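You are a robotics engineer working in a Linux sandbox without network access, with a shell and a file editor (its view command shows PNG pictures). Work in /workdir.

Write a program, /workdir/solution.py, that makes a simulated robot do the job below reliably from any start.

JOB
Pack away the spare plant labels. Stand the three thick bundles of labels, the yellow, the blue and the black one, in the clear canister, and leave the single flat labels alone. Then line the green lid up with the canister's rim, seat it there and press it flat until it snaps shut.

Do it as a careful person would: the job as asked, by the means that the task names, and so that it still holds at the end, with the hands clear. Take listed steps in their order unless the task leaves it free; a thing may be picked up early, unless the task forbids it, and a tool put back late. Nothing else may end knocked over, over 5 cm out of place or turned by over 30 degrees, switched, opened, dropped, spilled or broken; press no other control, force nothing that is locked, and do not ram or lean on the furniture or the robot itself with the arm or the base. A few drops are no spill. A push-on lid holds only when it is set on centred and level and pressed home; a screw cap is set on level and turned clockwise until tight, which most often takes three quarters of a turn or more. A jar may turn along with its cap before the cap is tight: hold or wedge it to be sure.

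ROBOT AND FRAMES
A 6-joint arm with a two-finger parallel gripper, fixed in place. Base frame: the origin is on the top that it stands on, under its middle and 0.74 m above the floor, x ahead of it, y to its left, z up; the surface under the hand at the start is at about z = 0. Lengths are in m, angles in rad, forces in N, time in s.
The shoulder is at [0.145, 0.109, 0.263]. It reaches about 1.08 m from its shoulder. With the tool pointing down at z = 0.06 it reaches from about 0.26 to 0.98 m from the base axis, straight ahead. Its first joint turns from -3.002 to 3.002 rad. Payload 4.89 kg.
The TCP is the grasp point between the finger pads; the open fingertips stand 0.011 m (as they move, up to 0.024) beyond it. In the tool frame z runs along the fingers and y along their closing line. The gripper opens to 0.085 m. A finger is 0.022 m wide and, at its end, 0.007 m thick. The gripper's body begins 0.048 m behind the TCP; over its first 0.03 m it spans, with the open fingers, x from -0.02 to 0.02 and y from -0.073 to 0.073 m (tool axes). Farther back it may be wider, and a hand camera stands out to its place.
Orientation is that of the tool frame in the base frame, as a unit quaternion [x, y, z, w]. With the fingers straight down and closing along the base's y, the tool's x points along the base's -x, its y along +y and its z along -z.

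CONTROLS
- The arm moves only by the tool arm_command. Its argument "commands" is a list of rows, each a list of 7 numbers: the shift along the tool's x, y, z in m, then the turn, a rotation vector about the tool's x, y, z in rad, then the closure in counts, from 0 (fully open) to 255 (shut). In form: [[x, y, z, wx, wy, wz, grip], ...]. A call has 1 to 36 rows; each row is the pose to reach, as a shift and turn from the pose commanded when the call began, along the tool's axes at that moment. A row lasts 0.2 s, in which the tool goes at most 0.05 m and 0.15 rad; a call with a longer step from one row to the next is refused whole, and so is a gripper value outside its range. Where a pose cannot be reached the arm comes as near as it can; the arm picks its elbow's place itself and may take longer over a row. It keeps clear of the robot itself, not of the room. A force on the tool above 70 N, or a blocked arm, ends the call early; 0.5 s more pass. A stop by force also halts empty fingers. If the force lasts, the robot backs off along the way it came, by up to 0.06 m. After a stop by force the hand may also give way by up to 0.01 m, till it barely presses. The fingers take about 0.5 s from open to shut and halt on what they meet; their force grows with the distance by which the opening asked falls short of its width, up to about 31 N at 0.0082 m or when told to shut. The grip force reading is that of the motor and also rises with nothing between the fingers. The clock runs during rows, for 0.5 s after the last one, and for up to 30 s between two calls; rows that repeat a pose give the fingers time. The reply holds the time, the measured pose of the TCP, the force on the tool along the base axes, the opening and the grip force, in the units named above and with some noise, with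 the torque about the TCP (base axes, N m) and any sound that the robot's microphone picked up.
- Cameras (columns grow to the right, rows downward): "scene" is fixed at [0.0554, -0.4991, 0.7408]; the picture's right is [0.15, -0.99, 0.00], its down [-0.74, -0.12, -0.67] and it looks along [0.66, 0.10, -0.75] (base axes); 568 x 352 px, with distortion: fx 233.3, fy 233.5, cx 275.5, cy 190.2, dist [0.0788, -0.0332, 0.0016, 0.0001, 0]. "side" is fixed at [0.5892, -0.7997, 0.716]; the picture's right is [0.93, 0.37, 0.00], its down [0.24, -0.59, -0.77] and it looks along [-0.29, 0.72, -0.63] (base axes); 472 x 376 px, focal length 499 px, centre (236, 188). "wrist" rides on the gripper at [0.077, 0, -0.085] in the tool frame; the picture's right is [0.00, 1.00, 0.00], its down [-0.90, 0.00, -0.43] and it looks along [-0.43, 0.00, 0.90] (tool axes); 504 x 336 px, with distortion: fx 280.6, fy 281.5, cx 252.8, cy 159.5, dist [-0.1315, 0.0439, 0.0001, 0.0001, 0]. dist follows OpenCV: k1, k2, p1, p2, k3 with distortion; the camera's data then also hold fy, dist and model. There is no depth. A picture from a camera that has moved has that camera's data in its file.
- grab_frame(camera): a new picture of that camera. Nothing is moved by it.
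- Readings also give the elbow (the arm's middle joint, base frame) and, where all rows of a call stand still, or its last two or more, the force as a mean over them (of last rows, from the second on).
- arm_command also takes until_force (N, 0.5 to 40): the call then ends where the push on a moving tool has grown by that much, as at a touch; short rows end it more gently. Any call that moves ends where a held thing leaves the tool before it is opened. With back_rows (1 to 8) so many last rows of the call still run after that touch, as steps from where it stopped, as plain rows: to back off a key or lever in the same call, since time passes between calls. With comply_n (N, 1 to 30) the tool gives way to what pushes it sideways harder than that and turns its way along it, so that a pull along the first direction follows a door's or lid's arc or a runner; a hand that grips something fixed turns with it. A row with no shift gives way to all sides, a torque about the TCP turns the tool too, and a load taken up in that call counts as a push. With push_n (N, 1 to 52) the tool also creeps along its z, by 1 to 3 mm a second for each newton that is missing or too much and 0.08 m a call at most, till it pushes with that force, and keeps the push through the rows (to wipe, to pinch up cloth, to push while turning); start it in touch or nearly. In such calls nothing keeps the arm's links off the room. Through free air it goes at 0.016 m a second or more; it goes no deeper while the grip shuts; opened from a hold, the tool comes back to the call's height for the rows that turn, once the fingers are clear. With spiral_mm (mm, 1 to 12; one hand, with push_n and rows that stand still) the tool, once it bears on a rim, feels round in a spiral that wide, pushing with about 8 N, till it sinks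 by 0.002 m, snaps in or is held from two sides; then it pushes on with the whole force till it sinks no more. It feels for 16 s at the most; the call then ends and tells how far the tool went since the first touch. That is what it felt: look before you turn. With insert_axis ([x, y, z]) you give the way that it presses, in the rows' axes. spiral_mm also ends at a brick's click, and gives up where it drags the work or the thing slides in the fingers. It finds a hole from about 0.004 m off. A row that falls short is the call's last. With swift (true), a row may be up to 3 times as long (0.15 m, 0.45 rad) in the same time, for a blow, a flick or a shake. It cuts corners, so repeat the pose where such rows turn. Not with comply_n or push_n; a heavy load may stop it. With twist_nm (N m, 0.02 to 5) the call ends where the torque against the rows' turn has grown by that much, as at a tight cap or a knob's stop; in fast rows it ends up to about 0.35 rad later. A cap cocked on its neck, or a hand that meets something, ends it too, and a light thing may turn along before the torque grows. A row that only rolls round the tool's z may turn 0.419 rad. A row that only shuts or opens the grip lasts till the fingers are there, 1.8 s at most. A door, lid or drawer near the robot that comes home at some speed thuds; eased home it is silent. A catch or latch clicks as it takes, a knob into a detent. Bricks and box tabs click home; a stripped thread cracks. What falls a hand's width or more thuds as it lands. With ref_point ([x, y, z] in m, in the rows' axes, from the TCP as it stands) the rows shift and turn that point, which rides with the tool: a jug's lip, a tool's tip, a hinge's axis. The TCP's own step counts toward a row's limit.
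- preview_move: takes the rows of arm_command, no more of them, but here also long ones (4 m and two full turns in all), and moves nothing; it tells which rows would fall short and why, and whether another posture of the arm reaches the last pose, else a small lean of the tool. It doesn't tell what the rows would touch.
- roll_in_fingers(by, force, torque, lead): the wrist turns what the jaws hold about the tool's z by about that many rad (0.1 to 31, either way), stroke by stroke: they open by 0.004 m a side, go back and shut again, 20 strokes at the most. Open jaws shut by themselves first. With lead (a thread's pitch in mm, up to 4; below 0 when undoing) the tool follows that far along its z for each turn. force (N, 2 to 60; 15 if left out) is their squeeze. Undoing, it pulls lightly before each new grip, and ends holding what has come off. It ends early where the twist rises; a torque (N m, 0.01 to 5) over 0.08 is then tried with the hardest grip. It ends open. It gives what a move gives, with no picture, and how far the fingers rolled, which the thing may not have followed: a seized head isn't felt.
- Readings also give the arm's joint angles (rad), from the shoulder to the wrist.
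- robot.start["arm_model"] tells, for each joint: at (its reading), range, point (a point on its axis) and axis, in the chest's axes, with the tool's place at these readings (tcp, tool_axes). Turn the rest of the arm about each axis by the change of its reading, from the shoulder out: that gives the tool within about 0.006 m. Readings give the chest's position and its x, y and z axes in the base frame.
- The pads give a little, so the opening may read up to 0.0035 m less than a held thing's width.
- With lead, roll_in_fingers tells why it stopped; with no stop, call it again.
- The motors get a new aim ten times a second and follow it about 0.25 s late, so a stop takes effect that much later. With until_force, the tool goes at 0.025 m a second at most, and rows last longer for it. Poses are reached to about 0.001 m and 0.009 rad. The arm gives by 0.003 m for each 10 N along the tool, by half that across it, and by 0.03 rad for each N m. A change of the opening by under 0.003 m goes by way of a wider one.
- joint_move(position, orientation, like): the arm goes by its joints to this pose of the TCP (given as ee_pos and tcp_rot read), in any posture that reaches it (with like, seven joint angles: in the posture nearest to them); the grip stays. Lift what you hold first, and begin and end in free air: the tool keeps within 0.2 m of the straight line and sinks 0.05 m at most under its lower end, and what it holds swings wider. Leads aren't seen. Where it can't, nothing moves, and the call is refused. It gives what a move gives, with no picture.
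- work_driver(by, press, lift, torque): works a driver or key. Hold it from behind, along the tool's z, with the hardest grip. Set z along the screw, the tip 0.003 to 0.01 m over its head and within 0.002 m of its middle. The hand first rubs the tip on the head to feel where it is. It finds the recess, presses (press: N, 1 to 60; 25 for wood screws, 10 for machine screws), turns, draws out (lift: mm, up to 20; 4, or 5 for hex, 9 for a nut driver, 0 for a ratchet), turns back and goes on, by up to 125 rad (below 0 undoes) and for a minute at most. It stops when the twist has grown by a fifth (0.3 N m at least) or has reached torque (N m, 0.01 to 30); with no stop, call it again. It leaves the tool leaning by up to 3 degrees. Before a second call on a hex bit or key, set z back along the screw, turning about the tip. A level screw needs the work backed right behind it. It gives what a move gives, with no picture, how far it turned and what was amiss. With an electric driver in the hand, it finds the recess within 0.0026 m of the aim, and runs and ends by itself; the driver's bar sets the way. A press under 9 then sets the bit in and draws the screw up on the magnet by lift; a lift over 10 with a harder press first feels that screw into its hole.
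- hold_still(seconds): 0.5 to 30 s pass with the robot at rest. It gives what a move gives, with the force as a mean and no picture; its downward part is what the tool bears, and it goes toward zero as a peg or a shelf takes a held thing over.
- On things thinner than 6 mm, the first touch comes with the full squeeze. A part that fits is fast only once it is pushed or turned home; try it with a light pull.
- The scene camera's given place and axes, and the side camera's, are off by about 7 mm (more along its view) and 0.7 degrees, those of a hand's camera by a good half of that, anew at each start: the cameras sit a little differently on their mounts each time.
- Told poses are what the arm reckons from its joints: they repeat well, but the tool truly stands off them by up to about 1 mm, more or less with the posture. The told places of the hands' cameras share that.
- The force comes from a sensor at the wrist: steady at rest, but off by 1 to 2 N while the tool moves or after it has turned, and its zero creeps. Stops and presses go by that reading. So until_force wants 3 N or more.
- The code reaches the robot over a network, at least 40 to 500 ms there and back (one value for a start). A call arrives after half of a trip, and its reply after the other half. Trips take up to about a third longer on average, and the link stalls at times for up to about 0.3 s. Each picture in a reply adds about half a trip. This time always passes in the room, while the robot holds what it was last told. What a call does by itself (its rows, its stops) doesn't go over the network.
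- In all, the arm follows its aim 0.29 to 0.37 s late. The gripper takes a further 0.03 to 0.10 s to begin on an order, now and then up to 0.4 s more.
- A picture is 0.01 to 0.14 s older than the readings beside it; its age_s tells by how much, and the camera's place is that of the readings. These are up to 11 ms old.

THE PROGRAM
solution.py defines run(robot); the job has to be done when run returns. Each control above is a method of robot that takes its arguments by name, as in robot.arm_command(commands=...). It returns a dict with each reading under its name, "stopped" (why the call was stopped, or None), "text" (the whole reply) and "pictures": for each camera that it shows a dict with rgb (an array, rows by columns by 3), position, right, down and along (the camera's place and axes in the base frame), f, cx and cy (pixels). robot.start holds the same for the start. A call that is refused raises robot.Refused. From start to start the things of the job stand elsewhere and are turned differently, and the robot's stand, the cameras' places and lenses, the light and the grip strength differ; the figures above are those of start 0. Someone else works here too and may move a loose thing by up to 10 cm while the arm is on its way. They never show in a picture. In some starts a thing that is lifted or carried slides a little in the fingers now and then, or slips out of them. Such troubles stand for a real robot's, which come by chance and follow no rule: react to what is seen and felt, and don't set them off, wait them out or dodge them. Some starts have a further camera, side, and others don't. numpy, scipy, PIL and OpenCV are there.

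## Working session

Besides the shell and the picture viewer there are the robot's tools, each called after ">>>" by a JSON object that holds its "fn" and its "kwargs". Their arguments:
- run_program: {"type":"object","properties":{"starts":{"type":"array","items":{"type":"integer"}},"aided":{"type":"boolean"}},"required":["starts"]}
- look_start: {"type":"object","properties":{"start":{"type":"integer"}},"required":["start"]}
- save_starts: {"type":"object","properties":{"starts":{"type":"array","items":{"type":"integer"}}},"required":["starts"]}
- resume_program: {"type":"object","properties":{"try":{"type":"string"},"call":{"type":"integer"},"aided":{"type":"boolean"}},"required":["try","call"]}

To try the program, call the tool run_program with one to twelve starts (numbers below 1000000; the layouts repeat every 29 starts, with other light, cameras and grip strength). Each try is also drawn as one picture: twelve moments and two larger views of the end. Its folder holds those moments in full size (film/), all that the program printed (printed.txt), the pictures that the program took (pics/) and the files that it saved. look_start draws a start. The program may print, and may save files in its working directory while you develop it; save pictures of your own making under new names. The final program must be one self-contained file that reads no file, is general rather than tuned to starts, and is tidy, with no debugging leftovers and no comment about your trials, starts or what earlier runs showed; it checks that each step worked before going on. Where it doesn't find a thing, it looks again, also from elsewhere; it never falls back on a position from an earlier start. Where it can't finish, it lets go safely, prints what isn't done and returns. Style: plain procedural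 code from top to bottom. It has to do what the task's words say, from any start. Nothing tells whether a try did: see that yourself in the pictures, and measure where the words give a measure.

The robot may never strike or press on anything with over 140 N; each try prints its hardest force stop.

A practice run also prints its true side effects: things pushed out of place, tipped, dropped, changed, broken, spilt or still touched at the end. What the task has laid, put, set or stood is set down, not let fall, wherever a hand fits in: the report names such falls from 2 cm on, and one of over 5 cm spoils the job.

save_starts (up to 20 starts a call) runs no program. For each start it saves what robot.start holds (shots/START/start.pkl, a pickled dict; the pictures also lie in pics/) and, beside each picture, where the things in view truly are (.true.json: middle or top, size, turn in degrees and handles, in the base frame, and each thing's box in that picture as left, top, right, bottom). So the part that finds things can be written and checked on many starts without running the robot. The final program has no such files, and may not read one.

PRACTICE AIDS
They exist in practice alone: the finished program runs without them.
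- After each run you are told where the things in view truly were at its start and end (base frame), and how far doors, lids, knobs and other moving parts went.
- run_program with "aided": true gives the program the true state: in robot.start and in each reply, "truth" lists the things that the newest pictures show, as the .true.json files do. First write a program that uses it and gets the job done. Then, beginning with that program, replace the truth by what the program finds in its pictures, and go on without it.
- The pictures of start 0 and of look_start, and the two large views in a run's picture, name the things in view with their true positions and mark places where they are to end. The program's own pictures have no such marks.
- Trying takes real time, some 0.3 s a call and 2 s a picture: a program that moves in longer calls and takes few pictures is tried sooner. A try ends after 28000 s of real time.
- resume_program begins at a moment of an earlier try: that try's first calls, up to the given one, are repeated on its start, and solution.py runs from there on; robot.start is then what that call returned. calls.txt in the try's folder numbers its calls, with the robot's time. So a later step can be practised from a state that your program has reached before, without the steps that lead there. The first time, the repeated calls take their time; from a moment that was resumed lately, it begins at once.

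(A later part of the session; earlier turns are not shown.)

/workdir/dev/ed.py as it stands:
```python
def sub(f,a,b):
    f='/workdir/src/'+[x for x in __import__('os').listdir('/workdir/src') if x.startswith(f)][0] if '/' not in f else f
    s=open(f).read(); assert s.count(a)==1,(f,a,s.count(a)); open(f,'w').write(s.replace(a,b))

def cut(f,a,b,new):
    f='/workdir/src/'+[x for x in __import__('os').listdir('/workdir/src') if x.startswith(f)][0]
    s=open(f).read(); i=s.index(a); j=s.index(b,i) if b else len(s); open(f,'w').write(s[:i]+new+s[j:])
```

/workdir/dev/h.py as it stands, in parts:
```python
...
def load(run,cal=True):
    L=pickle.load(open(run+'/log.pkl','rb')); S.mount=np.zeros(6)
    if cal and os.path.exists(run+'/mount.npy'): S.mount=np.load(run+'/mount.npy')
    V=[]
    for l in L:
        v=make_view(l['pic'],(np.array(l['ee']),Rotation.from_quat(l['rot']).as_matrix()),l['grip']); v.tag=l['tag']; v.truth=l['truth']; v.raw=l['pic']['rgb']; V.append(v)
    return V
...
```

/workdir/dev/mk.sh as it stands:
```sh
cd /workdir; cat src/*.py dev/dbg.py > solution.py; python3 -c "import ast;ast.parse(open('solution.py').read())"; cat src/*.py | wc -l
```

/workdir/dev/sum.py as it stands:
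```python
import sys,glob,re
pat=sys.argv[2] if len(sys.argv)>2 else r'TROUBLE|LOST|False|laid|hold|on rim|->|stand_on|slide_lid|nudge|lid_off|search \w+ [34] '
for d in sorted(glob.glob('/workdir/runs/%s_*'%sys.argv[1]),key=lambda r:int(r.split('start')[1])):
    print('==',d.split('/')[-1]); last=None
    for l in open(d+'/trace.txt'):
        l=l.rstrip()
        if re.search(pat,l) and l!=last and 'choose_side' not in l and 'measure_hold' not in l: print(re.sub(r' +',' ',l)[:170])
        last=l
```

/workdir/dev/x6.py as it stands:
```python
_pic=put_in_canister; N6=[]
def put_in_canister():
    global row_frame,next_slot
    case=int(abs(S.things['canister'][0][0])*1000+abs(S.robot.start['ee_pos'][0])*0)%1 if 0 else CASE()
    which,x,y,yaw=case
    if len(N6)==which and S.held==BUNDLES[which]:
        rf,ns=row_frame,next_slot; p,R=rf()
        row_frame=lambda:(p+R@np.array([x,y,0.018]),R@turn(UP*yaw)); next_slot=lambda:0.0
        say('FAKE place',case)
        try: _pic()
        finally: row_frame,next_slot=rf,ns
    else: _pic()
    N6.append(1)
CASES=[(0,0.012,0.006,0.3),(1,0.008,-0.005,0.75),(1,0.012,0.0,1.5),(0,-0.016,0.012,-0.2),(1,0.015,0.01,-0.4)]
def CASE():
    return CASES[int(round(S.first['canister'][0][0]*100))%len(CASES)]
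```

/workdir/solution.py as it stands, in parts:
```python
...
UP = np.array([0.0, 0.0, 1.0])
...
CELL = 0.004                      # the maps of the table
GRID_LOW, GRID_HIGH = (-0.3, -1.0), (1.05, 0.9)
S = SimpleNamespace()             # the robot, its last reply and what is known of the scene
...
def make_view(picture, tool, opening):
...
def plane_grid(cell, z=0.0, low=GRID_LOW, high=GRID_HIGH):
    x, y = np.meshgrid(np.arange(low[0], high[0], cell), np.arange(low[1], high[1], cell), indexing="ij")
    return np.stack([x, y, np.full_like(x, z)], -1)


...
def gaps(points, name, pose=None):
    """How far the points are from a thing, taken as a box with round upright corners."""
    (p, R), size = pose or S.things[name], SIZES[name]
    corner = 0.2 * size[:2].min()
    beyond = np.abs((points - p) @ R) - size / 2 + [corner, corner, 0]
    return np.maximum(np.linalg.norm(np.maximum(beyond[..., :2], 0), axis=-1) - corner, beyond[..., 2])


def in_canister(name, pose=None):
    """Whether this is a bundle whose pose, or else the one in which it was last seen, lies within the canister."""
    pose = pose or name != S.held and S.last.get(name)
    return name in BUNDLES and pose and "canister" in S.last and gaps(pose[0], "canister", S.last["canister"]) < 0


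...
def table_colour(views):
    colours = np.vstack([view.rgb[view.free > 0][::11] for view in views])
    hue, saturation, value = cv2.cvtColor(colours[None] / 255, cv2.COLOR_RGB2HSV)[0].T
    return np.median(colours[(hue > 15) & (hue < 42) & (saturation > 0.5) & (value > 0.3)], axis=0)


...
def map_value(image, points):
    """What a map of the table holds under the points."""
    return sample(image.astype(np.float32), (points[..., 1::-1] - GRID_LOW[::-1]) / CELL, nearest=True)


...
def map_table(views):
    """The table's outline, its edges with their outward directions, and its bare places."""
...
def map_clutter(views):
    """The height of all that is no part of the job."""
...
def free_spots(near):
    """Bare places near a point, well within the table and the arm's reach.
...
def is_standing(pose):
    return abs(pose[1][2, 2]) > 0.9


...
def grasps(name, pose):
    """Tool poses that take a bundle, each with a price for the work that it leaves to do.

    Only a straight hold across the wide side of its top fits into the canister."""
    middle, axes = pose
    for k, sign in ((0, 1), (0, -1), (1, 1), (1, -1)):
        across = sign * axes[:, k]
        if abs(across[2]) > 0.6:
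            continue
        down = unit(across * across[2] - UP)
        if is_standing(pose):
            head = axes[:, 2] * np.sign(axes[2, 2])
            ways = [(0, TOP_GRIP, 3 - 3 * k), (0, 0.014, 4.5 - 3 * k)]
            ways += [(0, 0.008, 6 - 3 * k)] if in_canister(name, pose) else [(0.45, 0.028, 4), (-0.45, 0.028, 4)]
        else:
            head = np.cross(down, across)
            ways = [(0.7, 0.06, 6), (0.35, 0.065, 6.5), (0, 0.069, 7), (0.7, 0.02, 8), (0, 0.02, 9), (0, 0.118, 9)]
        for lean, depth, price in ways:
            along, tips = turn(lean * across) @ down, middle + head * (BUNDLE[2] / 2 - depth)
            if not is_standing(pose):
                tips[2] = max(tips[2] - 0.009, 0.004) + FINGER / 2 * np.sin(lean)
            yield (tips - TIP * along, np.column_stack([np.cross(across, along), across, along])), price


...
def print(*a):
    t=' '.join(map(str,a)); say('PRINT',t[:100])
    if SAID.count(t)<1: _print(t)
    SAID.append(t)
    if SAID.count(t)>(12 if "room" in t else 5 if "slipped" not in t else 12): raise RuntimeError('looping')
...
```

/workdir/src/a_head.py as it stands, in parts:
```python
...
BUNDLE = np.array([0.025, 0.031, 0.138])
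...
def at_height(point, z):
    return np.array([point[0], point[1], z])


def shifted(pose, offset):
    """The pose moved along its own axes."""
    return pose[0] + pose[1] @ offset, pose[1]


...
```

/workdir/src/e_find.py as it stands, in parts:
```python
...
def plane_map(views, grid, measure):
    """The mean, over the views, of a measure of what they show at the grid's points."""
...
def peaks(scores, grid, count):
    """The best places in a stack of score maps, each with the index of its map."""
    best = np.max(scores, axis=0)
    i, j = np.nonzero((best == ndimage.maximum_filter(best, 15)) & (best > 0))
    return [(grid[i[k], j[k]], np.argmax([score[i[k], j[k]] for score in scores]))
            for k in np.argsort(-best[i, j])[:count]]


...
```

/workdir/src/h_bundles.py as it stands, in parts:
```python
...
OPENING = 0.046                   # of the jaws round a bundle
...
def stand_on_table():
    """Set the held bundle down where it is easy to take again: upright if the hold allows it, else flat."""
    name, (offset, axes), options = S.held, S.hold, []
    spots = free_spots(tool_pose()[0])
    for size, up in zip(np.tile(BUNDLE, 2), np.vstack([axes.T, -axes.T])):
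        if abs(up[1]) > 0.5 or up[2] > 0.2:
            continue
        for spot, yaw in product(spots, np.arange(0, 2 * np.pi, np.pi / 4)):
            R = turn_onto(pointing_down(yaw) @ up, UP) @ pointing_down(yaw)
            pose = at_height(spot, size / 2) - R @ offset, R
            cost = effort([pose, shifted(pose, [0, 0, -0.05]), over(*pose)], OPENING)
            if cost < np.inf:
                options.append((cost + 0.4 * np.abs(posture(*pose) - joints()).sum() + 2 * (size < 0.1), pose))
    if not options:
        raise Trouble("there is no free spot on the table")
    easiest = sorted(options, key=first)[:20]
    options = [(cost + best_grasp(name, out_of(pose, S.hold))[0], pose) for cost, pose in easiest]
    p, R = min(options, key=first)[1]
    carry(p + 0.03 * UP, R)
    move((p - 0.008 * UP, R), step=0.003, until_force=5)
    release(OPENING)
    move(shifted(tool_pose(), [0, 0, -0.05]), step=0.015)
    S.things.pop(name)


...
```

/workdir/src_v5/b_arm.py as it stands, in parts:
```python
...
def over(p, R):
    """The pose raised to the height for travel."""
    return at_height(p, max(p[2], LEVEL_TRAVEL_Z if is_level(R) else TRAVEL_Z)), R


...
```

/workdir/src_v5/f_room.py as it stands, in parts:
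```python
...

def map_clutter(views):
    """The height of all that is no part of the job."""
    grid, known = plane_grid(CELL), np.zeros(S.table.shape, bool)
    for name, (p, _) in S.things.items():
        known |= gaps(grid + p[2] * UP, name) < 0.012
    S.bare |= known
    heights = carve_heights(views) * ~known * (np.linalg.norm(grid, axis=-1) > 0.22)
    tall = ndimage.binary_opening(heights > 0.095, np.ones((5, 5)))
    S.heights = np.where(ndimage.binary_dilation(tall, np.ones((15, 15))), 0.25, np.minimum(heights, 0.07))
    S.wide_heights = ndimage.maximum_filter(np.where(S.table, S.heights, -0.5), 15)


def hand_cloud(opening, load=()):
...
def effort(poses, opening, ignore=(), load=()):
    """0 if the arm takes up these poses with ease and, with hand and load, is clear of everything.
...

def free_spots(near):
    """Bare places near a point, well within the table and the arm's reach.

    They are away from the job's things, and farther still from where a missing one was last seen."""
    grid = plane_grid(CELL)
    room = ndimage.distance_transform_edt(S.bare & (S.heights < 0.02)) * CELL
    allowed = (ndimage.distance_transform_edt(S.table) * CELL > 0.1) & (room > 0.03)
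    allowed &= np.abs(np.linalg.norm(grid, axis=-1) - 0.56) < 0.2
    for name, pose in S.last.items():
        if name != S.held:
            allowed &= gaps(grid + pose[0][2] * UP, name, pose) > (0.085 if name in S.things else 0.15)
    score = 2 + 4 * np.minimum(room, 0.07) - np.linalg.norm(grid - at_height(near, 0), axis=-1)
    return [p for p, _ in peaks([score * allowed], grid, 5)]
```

View /workdir/out/a.png

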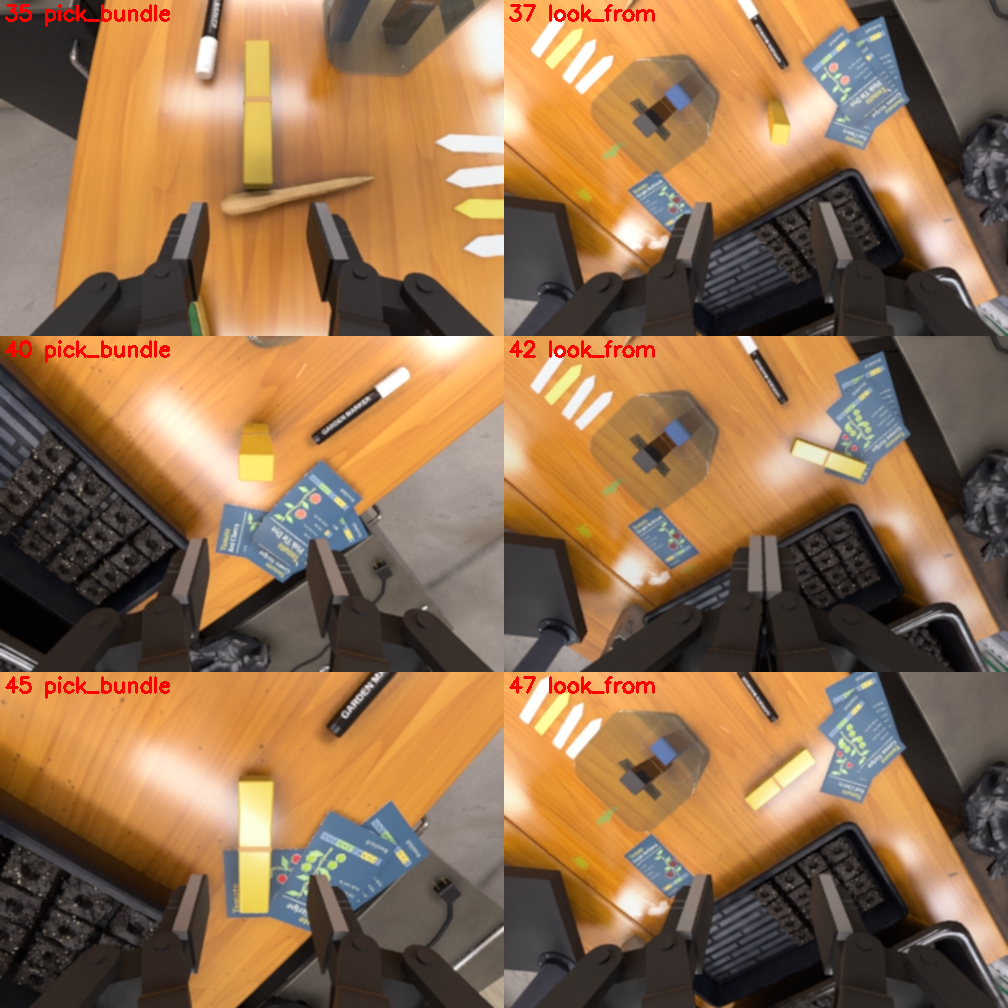

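```bash
cd /workdir && cat src/*.py > solution.py && cat > dev/t54.py <<'EOF'
import pickle,sys,glob,numpy as np,cv2,os
src=''.join(open('/workdir/src/'+f).read() for f in sorted(os.listdir('/workdir/src')) if f.endswith('.py'))
exec(src)
def V(e): return make_view(e['pic'],(np.array(e['ee']),Rotation.from_quat(e['rot']).as_matrix()),e['grip'])
ims=[]
for run in sys.argv[1:]:
    L=pickle.load(open('/workdir/runs/%s/log.pkl'%run,'rb')); S.held=None
    S.mount=L[-1]['mount']; W=[V(e) for e in L[:17]]; S.wood=table_colour(W[:14]); map_table(W)
    S.things=dict(L[17]['things']); S.last=dict(S.things); map_clutter(W)
    grid=plane_grid(CELL)
    room=ndimage.distance_transform_edt(S.bare&(S.heights<0.02))*CELL
    im=np.zeros(S.table.shape+(3,),np.uint8); im[S.table>0]=(60,60,60)
    im[S.bare&(S.heights<0.02)]=(0,90,140)
    for t,c in ((0.05,(0,130,200)),(0.08,(0,200,255)),(0.11,(160,255,255))): im[room>t]=c
    im[np.abs(np.abs(np.linalg.norm(grid,axis=-1)-0.56)-0.2)<0.003]=(255,0,0)
    for n,(p,_) in S.things.items(): im[gaps(grid+p[2]*UP,n)<0]=(0,160,0)
    im=cv2.resize(im,None,fx=1.0,fy=1.0); S.held='yellow'
    for s in free_spots(S.things['canister'][0]+[0.1,0,0]):
        s=s[1] if isinstance(s,tuple) else s
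        cv2.circle(im,(int((s[1]-GRID_LOW[1])/CELL),int((s[0]-GRID_LOW[0])/CELL)),4,(0,0,255),-1); print(np.round(s[:2],2),round(float(map_value(room,s[None])[0]),3),end=' ')
    print(); ims.append(im[50:,:400])
cv2.imwrite('/workdir/out/a.png',np.vstack([np.hstack(ims[i:i+3]) for i in range(0,len(ims),3)]))
EOF
python3 dev/t54.py 098_start1049 098_start1045 094_start2 094_start1021 094_start16 094_start107
```

```text
[ 0.54 -0.44] 0.084 [ 0.37 -0.6 ] 0.071 [ 0.31 -0.19] 0.071 [ 0.42 -0.09] 0.072 [ 0.06 -0.36] 0.037 
[ 0.67 -0.18] 0.072 [ 0.67 -0.34] 0.07 [ 0.26 -0.34] 0.071 [ 0.38 -0.28] 0.036 [ 0.3  -0.28] 0.051 
[ 0.48 -0.49] 0.07 [ 0.18 -0.52] 0.077 [ 0.26 -0.7 ] 0.051 [ 0.21 -0.64] 0.05 [ 0.4  -0.13] 0.07 
[ 0.65 -0.26] 0.076 [ 0.5 -0.4] 0.088 [ 0.52 -0.3 ] 0.112 [ 0.37 -0.16] 0.068 [ 0.26 -0.36] 0.072 
[ 0.45 -0.48] 0.071 [ 0.38 -0.65] 0.031 [ 0.31 -0.28] 0.057 [ 0.3  -0.69] 0.03 [ 0.15 -0.5 ] 0.045 
[ 0.46 -0.48] 0.07 [ 0.17 -0.49] 0.059 [ 0.38 -0.1 ] 0.07 [ 0.06 -0.36] 0.037 
```

View /workdir/out/a.png

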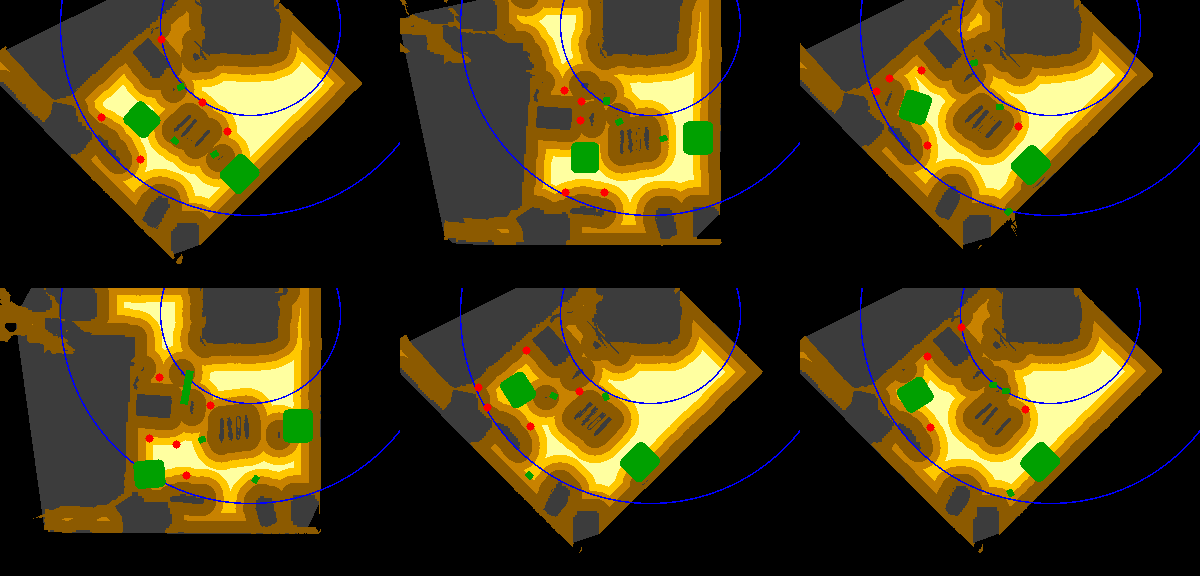

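```bash
cd /workdir && cat > dev/t55.py <<'EOF'
import pickle,sys,glob,numpy as np,cv2,os
src=''.join(open('/workdir/src/'+f).read() for f in sorted(os.listdir('/workdir/src')) if f.endswith('.py'))
exec(src)
def V(e): return make_view(e['pic'],(np.array(e['ee']),Rotation.from_quat(e['rot']).as_matrix()),e['grip'])
ims=[]
for run in sys.argv[1:]:
    L=pickle.load(open('/workdir/runs/%s/log.pkl'%run,'rb')); S.held=None
    S.mount=L[-1]['mount']; W=[V(e) for e in L[:17]]; S.wood=table_colour(W[:14]); map_table(W)
    grid=plane_grid(CELL,0.007)
    pale=plane_map(W,grid,lambda c: np.log((c[...,2]+8)/(c[...,0]+8))-np.log((S.wood[2]+8)/(S.wood[0]+8))).astype(np.float32)
    ridge=pale-ndimage.grey_opening(pale,9)
    d=[t['centre'] for e in L for t in e['truth'] or [] if 'dibber' in t['name']][0]
    i,j=int((d[0]-GRID_LOW[0])/CELL),int((d[1]-GRID_LOW[1])/CELL)
    print(run,'dibber ridge %.2f'%ridge[i-8:i+9,j-8:j+9].max(),'bare pctl',np.round(np.percentile(ridge[ndimage.binary_erosion(S.bare&(S.table>0),iterations=8)],[50,90,97]),2))
    im=cv2.applyColorMap(np.uint8(np.clip(ridge*800,0,255)),cv2.COLORMAP_INFERNO); im[~S.bare]=(90,90,90)
    cv2.circle(im,(j,i),22,(0,255,0),1); ims.append(im[50:,:400])
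cv2.imwrite('/workdir/out/a.png',np.vstack([np.hstack(ims[i:i+3]) for i in range(0,len(ims),3)]))
EOF
python3 dev/t55.py 098_start1049 098_start1045 094_start2 094_start1021 094_start16 094_start107 093_start13 093_start25 092_start1027
```

```text
098_start1049 dibber ridge 0.43 bare pctl [0.   0.04 0.09]
098_start1045 dibber ridge 0.42 bare pctl [0.   0.04 0.09]
094_start2 dibber ridge 0.38 bare pctl [0.   0.05 0.1 ]
094_start1021 dibber ridge 0.29 bare pctl [0.   0.04 0.1 ]
094_start16 dibber ridge 0.38 bare pctl [0.01 0.04 0.09]
094_start107 dibber ridge 0.43 bare pctl [0.   0.04 0.1 ]
093_start13 dibber ridge 0.37 bare pctl [0.01 0.05 0.1 ]
093_start25 dibber ridge 0.44 bare pctl [0.01 0.05 0.09]
092_start1027 dibber ridge 0.30 bare pctl [0.   0.04 0.1 ]
```

View /workdir/out/a.png

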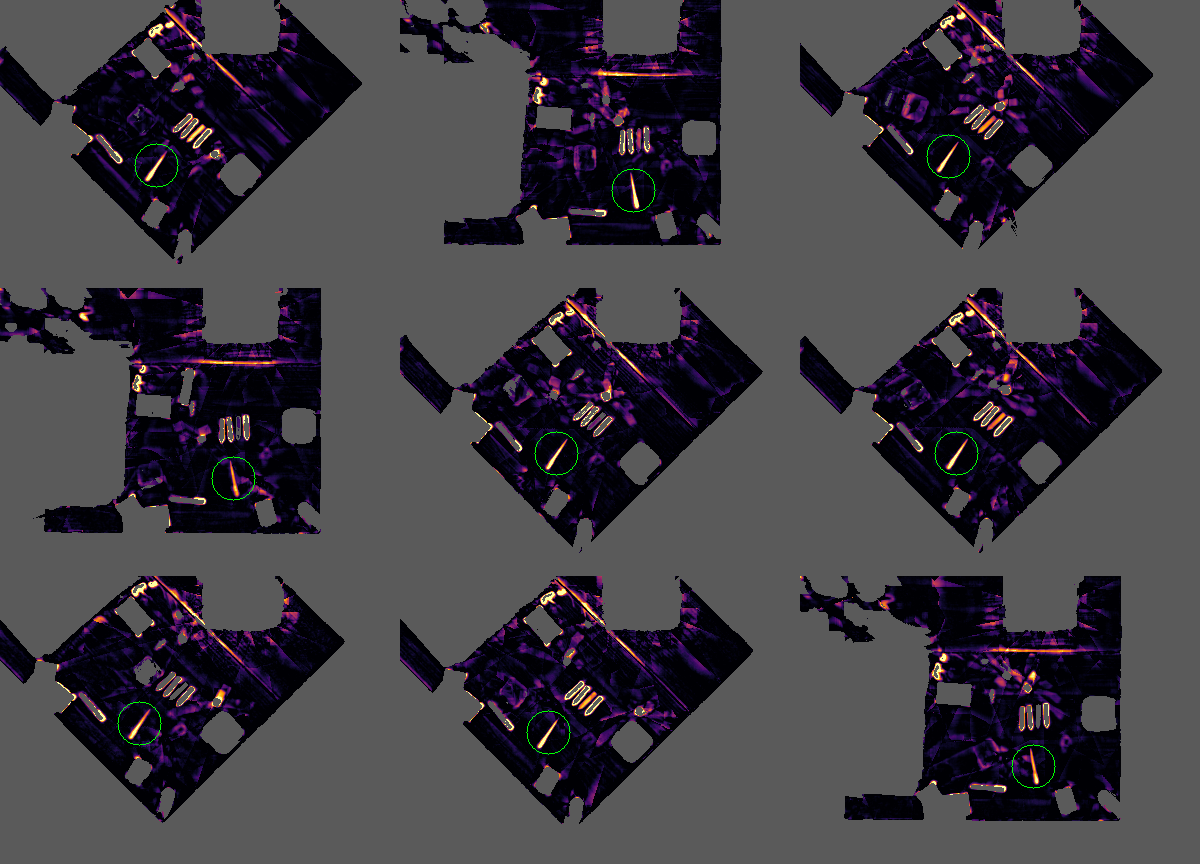

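```bash
cd /workdir && python3 - <<'EOF'
exec(open('dev/ed.py').read())
sub('f_','''def map_clutter(views):
    """The height of all that is no part of the job."""
''','''def pale_strips(views):
    """Where narrow things lie that are of a paler wood than the table."""
    def paleness(colours):
        shares = np.log((colours + 8) / (S.wood + 8))
        return shares[..., 2] - shares[..., 0]

    return ndimage.white_tophat(plane_map(views, plane_grid(CELL, 0.007), paleness), 9) > 0.2


def map_clutter(views):
    """The height of all that is no part of the job, and how far each place is from it."""
''')
sub('f_','''    S.wide_heights = ndimage.maximum_filter(np.where(S.table, S.heights, -0.5), 15)
''','''    S.wide_heights = ndimage.maximum_filter(np.where(S.table, S.heights, -0.5), 15)
    S.room = ndimage.distance_transform_edt(S.bare & (S.heights < 0.02) & (known | ~pale_strips(views))) * CELL
''')
cut('f_','def free_spots(near):',None,'''def free_spots(near):
    """Bare places well within the table and the arm's reach, each with a price for what a toppling bundle could hit.

    They are away from the job's things, and farther still from where a missing one was last seen."""
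    grid, risk = plane_grid(CELL), np.maximum(0, BUNDLE[2] - S.room)
    allowed = (ndimage.distance_transform_edt(S.table) * CELL > 0.1) & (S.room > 0.03)
    allowed &= np.abs(np.linalg.norm(grid, axis=-1) - 0.56) < 0.2
    for name, pose in S.last.items():
        if name != S.held:
            allowed &= gaps(grid + pose[0][2] * UP, name, pose) > (0.085 if name in S.things else 0.15)
    score = 3 - 8 * risk - np.linalg.norm(grid - at_height(near, 0), axis=-1)
    return [(p, 30 * map_value(risk, p[None])[0]) for p, _ in peaks([score * allowed], grid, 5)]


''')
sub('h_','''        for spot, yaw in product(spots,''','''        for (spot, price), yaw in product(spots,''')
sub('h_','''            cost = effort([pose, shifted(pose, [0, 0, -0.05]), over(*pose)], OPENING)
''','''            cost = price + effort([pose, shifted(pose, [0, 0, -0.05]), over(*pose)], OPENING)
''')
s=open('dev/t54.py').read()
s=s.replace("room=ndimage.distance_transform_edt(S.bare&(S.heights<0.02))*CELL","room=S.room").replace("s=s[1] if isinstance","s=s[0] if isinstance")
open('dev/t54.py','w').write(s)
EOF
python3 dev/t54.py 098_start1049 098_start1045 094_start2 094_start1021 094_start16 094_start107; awk 'length>120' src/*.py
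```

```text
[ 0.66 -0.2 ] 0.137 [ 0.32 -0.58] 0.122 [ 0.42 -0.02] 0.139 [ 0.54 -0.44] 0.065 
[ 0.62 -0.39] 0.12 [0.6 0.1] 0.138 [ 0.65 -0.16] 0.087 [ 0.02 -0.38] 0.138 [ 0.57 -0.12] 0.054 
[ 0.59 -0.25] 0.138 [ 0.4  -0.05] 0.14 [ 0.48 -0.48] 0.079 [ 0.41 -0.42] 0.078 [ 0.3  -0.39] 0.084 
[ 0.58 -0.26] 0.14 [ 0.52 -0.3 ] 0.112 [ 0.5 -0.4] 0.088 [0.6  0.05] 0.112 [0.62 0.13] 0.12 
[ 0.45 -0.43] 0.11 [ 0.63 -0.21] 0.138 [ 0.38 -0.02] 0.138 [0.24 0.27] 0.127 [ 0.31 -0.28] 0.057 
[ 0.43 -0.43] 0.124 [ 0.63 -0.21] 0.139 [ 0.34 -0.38] 0.105 [ 0.38 -0.02] 0.138 [ 0.59 -0.47] 0.062 
```

View /workdir/out/a.png

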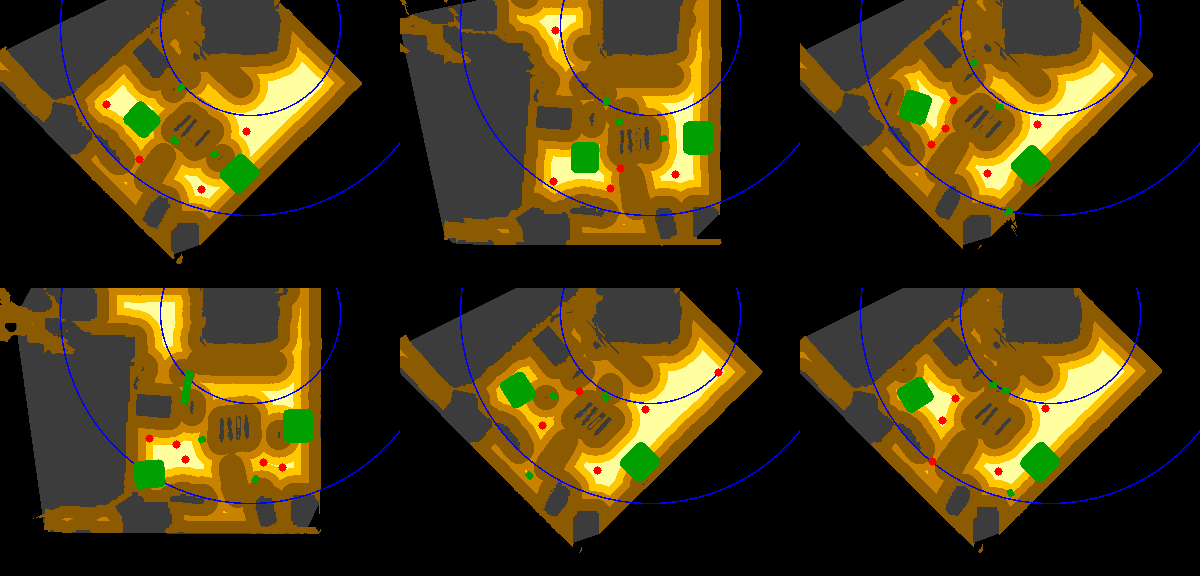

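```bash
cd /workdir && sed -n '/FAKE/,$p' runs/098_start1041/trace.txt | grep -E "grasp in can|TROUBLE" | cut -c1-110 | head -12; sed -n '/FAKE/,$p' runs/098_start1045/trace.txt | grep -E "grasp in can|TROUBLE|put_in|stand_on" | cut -c1-110 | head; python3 - <<'EOF'
import pickle,cv2,numpy as np
L=pickle.load(open('runs/098_start1041/log.pkl','rb'))
ims=[L[k]['pic']['rgb'][...,::-1] for k in (25,26)]
f=sorted(__import__('glob').glob('runs/098_start1041/film/*'))[-1]
ims2=cv2.resize(cv2.imread(f),(1008,625))
cv2.imwrite('out/a.png',np.vstack([np.hstack(ims),ims2]))
EOF
```

```text
24 193s   grasp in can 10.5 wall 7.3 z 0.156 [-0.41 -0.91  0.  ]
26 209s   TROUBLE the hand met something on its way to the blue bundle
26 214s   grasp in can 10.4 wall 7.2 z 0.156 [0.42 0.91 0.  ]
28 232s   TROUBLE the hand met something on its way to the blue bundle
28 237s   grasp in can 12.7 wall 7.6 z 0.156 [-0.41 -0.91  0.  ]
30 256s   TROUBLE the hand met something on its way to the blue bundle
30 260s   grasp in can 12.7 wall 7.5 z 0.156 [0.41 0.91 0.  ]
32 278s   TROUBLE the hand met something on its way to the blue bundle
32 283s   grasp in can 13.2 wall 11.6 z 0.150 [-0.41 -0.91  0.  ]
34 301s   TROUBLE the hand met something on its way to the blue bundle
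34 306s   grasp in can 13.2 wall 11.5 z 0.150 [0.41 0.91 0.  ]
36 324s   TROUBLE the hand met something on its way to the blue bundle
18 106s put_in_canister
19 123s   TROUBLE the yellow bundle slipped out
24 158s put_in_canister
26 182s   grasp in can 3.1 wall 0.0 z 0.156 [-0.19 -0.98  0.  ]
28 205s put_in_canister
32 246s put_in_canister
```

View /workdir/out/a.png

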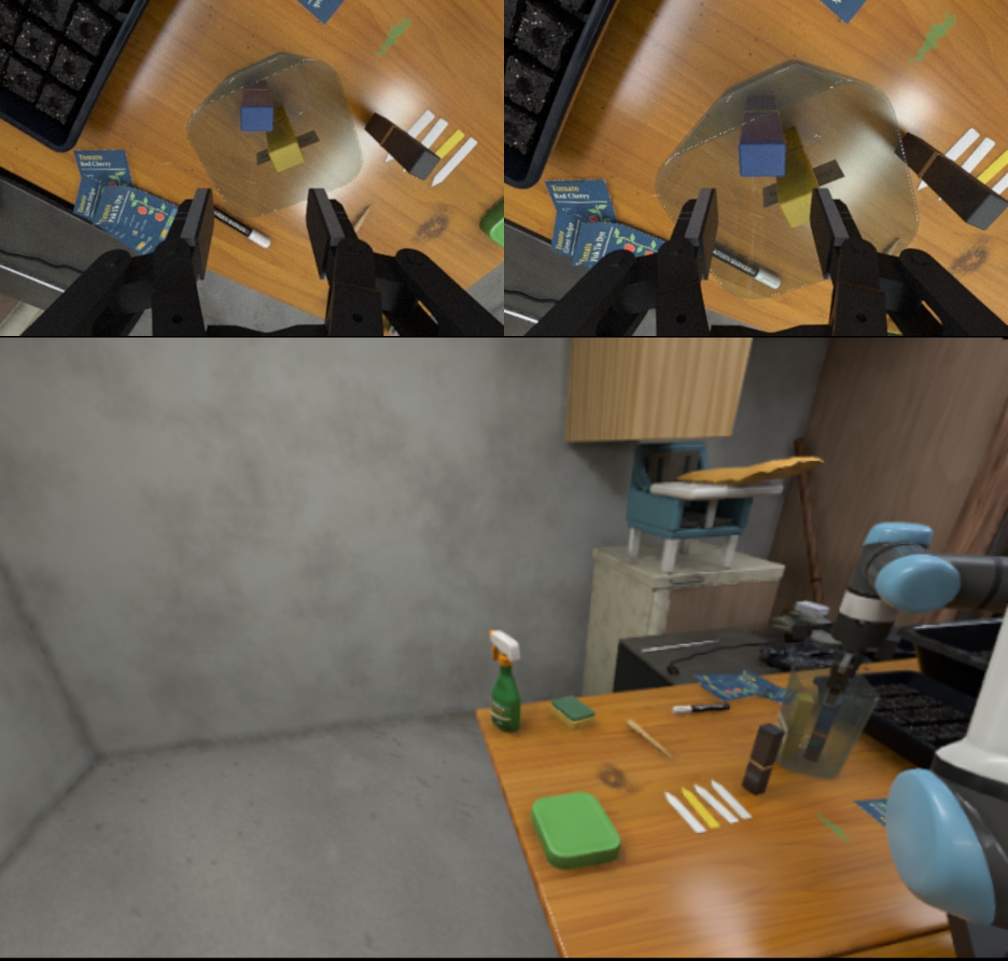

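```bash
cd /workdir && python3 - <<'EOF'
exec(open('dev/ed.py').read())
sub('h_','''    Only a straight hold across the wide side of its top fits into the canister."""
    middle, axes = pose
''','''    Only a straight hold across the wide side of its top fits into the canister.
    In there, the hand keeps as far from the wall as the open jaws allow."""
    (middle, axes), inside = pose, in_canister(name, pose)
''')
sub('h_','''            ways += [(0, 0.008, 6 - 3 * k)] if in_canister(name, pose) else [(0.45, 0.028, 4), (-0.45, 0.028, 4)]
''','''            ways += [(0, 0.008, 6 - 3 * k)] if inside else [(0.45, 0.028, 4), (-0.45, 0.028, 4)]
''')
sub('h_','''            if not is_standing(pose):
                tips[2]''','''            if inside:
                tips += across * np.clip((S.last["canister"][0] - middle) @ across, -0.005, 0.005)
            if not is_standing(pose):
                tips[2]''')
EOF
sh dev/mk.sh; cat dev/x6.py >> solution.py
```

```text
1533
```

>>> {"fn": "run_program", "kwargs": {"starts": [1041,1050,1049,1043], "aided": true}}

```text
start 1041: the program ran to its end; ended at 538 s after 297 calls; force stops 0; side effects: none; picture: runs/099_start1041/film.png
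truly, at the start (base frame, m): bundle of plant labels middle [0.653, -0.159, 0.069], turned -45.0 degrees; label canister middle [0.289, -0.469, 0.092], turned 99.0 degrees; bundle of plant labels middle [0.359, -0.322, 0.069], turned 54.0 degrees; bundle of plant labels middle [0.409, -0.119, 0.069], turned -179.0 degrees; plant mister trigger middle [0.894, -0.278, 0.18], turned to -0.0 degrees (shut 0.0, open 20.0); wooden dibber middle [0.56, -0.373, 0.007], turned -141.0 degrees; plant mister middle [0.866, -0.265, 0.112], turned 155.0 degrees; sponge middle [0.739, -0.371, 0.016]; plant label middle [0.454, -0.194, 0.001], turned 138.0 degrees; plant label middle [0.433, -0.22, 0.001], turned 133.0 degrees; plant label middle [0.413, -0.246, 0.001], turned 140.0 degrees
truly, at the end (base frame, m): bundle of plant labels middle [0.321, -0.459, 0.073], turned -169.0 degrees; label canister middle [0.29, -0.467, 0.092], turned 101.0 degrees; bundle of plant labels middle [0.291, -0.468, 0.073], turned 12.0 degrees; bundle of plant labels middle [0.259, -0.465, 0.073], turned -169.0 degrees; canister lid middle [0.29, -0.467, 0.179], turned 101.0 degrees; seed packet middle [0.129, -0.395, 0.001], turned -49.0 degrees; soil block middle [0.115, -0.618, 0.026], turned 131.0 degrees; soil block middle [0.154, -0.663, 0.026], turned 130.0 degrees; garden marker middle [0.487, -0.567, 0.009], turned 131.0 degrees; soil block middle [0.189, -0.703, 0.026], turned 132.0 degrees; plant label middle [0.392, -0.272, 0.001], turned 133.0 degrees; marker cap middle [0.528, -0.532, 0.01], turned 131.0 degrees
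truly, parts that move: plant mister trigger turns from 0 (shut) to 20 (open) degrees: -0 at the start, -0 to -0 on the way, -0 at the end
Done: the three bundles stand in the canister, and its lid has snapped shut.

start 1050: the program ran to its end; ended at 531 s after 295 calls; force stops 0; side effects: none; picture: runs/099_start1050/film.png
truly, at the start (base frame, m): bundle of plant labels middle [0.664, 0.02, 0.069], turned 60.0 degrees; label canister middle [0.643, -0.403, 0.092], turned 96.0 degrees; bundle of plant labels middle [0.505, -0.194, 0.069], turned 22.0 degrees; bundle of plant labels middle [0.297, -0.255, 0.013], turned 170.0 degrees; soil blocker plunger middle [0.14, -0.574, 0.107], slid to -0.0 (shut 0.0, open 0.053); soil blocker middle [0.14, -0.575, 0.087], turned -92.0 degrees
truly, at the end (base frame, m): bundle of plant labels middle [0.672, -0.404, 0.073], turned 9.0 degrees; label canister middle [0.641, -0.407, 0.092], turned 98.0 degrees; bundle of plant labels middle [0.641, -0.408, 0.073], turned 9.0 degrees; bundle of plant labels middle [0.611, -0.415, 0.073], turned 9.0 degrees; canister lid middle [0.641, -0.407, 0.179], turned -81.0 degrees; soil block middle [0.631, -0.564, 0.026], turned 177.0 degrees; soil block middle [0.578, -0.56, 0.026], turned 175.0 degrees; soil block middle [0.685, -0.567, 0.026], turned 176.0 degrees; soil block middle [0.518, -0.556, 0.026], turned 176.0 degrees; soil block middle [0.628, -0.612, 0.026], turned 176.0 degrees; garden marker middle [0.745, -0.257, 0.009], turned 176.0 degrees; seed packet middle [0.817, -0.394, 0.02], turned -175.0 degrees; soil block middle [0.574, -0.608, 0.026], turned 177.0 degrees; soil block middle [0.681, -0.615, 0.026], turned 177.0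 degrees; seed packet middle [0.806, -0.466, 0.003], turned 124.0 degrees; soil block middle [0.514, -0.604, 0.026], turned 176.0 degrees
truly, parts that move: soil blocker plunger slides from 0 (shut) to 53 (open) mm: -0 at the start, -0 to -0 on the way, -0 at the end; plant mister trigger turns from 0 (shut) to 20 (open) degrees: -0 at the start, -0 to -0 on the way, -0 at the end
Done: the three bundles stand in the canister, and its lid has snapped shut.

start 1049: the program ran to its end; ended at 528 s after 291 calls; force stops 0; side effects: none; picture: runs/099_start1049/film.png
truly, at the start (base frame, m): bundle of plant labels middle [0.461, -0.301, 0.069], turned 139.0 degrees; label canister middle [0.378, -0.433, 0.092], turned -133.0 degrees; bundle of plant labels middle [0.246, -0.277, 0.069], turned -157.0 degrees; bundle of plant labels middle [0.515, -0.142, 0.069], turned 33.0 degrees
truly, at the end (base frame, m): bundle of plant labels middle [0.393, -0.47, 0.073], turned 131.0 degrees; label canister middle [0.376, -0.443, 0.092], turned -139.0 degrees; bundle of plant labels middle [0.377, -0.447, 0.073], turned 131.0 degrees; bundle of plant labels middle [0.356, -0.42, 0.073], turned -49.0 degrees; canister lid middle [0.376, -0.443, 0.18], turned -138.0 degrees; garden marker middle [0.487, -0.567, 0.009], turned 131.0 degrees; marker cap middle [0.528, -0.532, 0.01], turned 131.0 degrees; plant label middle [0.392, -0.272, 0.001], turned 133.0 degrees; wooden dibber middle [0.56, -0.373, 0.007], turned -141.0 degrees; plant label middle [0.413, -0.246, 0.001], turned 140.0 degrees; plant label middle [0.433, -0.22, 0.001], turned 133.0 degrees
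truly, parts that move: plant mister trigger turns from 0 (shut) to 20 (open) degrees: -0 at the start, -0 to -0 on the way, -0 at the end
the blue bundle slipped out
Done: the three bundles stand in the canister, and its lid has snapped shut.

start 1043: the program ran to its end; ended at 600 s after 320 calls; force stops 0; side effects: none; picture: runs/099_start1043/film.png
truly, at the start (base frame, m): bundle of plant labels middle [0.705, -0.272, 0.069], turned 14.0 degrees; label canister middle [0.267, -0.475, 0.092], turned 19.0 degrees; bundle of plant labels middle [0.274, -0.293, 0.069], turned 111.0 degrees; bundle of plant labels middle [0.359, -0.028, 0.069], turned 16.0 degrees; canister lid middle [0.594, -0.042, 0.014], turned 135.0 degrees; plant label middle [0.454, -0.194, 0.001], turned 138.0 degrees; plant mister trigger middle [0.894, -0.278, 0.18], turned to -0.0 degrees (shut 0.0, open 20.0)
truly, at the end (base frame, m): bundle of plant labels middle [0.278, -0.505, 0.073], turned -70.0 degrees; label canister middle [0.267, -0.476, 0.092], turned 19.0 degrees; bundle of plant labels middle [0.257, -0.447, 0.073], turned 109.0 degrees; bundle of plant labels middle [0.266, -0.473, 0.073], turned 109.0 degrees; canister lid middle [0.267, -0.476, 0.18], turned -160.0 degrees; soil block middle [0.115, -0.618, 0.026], turned 131.0 degrees; seed packet middle [0.129, -0.395, 0.001], turned -49.0 degrees; soil block middle [0.154, -0.663, 0.026], turned 130.0 degrees; soil block middle [0.189, -0.703, 0.026], turned 132.0 degrees; soil block middle [0.078, -0.649, 0.026], turned 131.0 degrees; garden marker middle [0.487, -0.567, 0.009], turned 131.0 degrees; soil block middle [0.117, -0.694, 0.026], turned 132.0 degrees; soil block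 middle [0.225, -0.744, 0.026], turned 131.0 degrees; plant label middle [0.392, -0.272, 0.001], turned 133.0 degrees
truly, parts that move: plant mister trigger turns from 0 (shut) to 20 (open) degrees: -0 at the start, -0 to -0 on the way, -0 at the end; soil blocker plunger slides from 0 (shut) to 53 (open) mm: -0 at the start, -0 to -0 on the way, -0 at the end
the yellow bundle slipped out
Done: the three bundles stand in the canister, and its lid has snapped shut.
```

```bash
cd /workdir && python3 dev/sum.py 099 'FAKE|TROUBLE|LOST|stand_on|grasp in can|search (yellow|blue|black) 3 ' | cut -c1-110; cat src/*.py > solution.py && cp solution.py clean_v6.py && rm -rf src_v6 && cp -r src src_v6 && python3 -c "import ast;ast.parse(open('solution.py').read())" && awk 'length>120' solution.py; grep -nE "truth|pickle|open\(|start [0-9]|trial|FAKE" solution.py; md5sum solution.py
```

```text
== 099_start1041
22 169s FAKE place (1, 0.015, 0.01, -0.4)
24 195s grasp in can 10.1 wall 5.6 z 0.156 [-0.4 -0.92 0. ]
== 099_start1043
18 125s TROUBLE the yellow bundle slipped out
21 142s search yellow 3 True 0.78/0.31 [ 0.682 -0.298 0.069] e[-1 -1 0] y-0.5 t0/0
27 208s FAKE place (1, 0.012, 0.0, 1.5)
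29 236s grasp in can 6.0 wall 0.0 z 0.156 [-0.1 -0.99 0. ]
31 257s stand_on_table
38 335s search blue 3 True 0.90/0.48 [ 0.415 -0.433 0.069] e[0 0 0] y0.2 t0/0
== 099_start1049
18 116s FAKE place (0, -0.016, 0.012, -0.2)
22 164s TROUBLE the blue bundle slipped out
25 182s search blue 3 True 0.84/0.12 [ 0.515 -0.144 0.069] e[-1 -1 0] y-0.6 t0/0
29 227s grasp in can 6.8 wall 3.8 z 0.156 [-0.12 -0.99 0. ]
== 099_start1050
22 158s stand_on_table
25 199s search blue 3 True 0.80/0.10 [0.613 0.123 0.069] e[1 0 0] y1.5 t0/0
27 220s FAKE place (1, 0.015, 0.01, -0.4)
29 248s grasp in can 7.4 wall 4.1 z 0.156 [-0.46 -0.89 0. ]
de6f45d05788321f004b62c9e1f63344  solution.py
```

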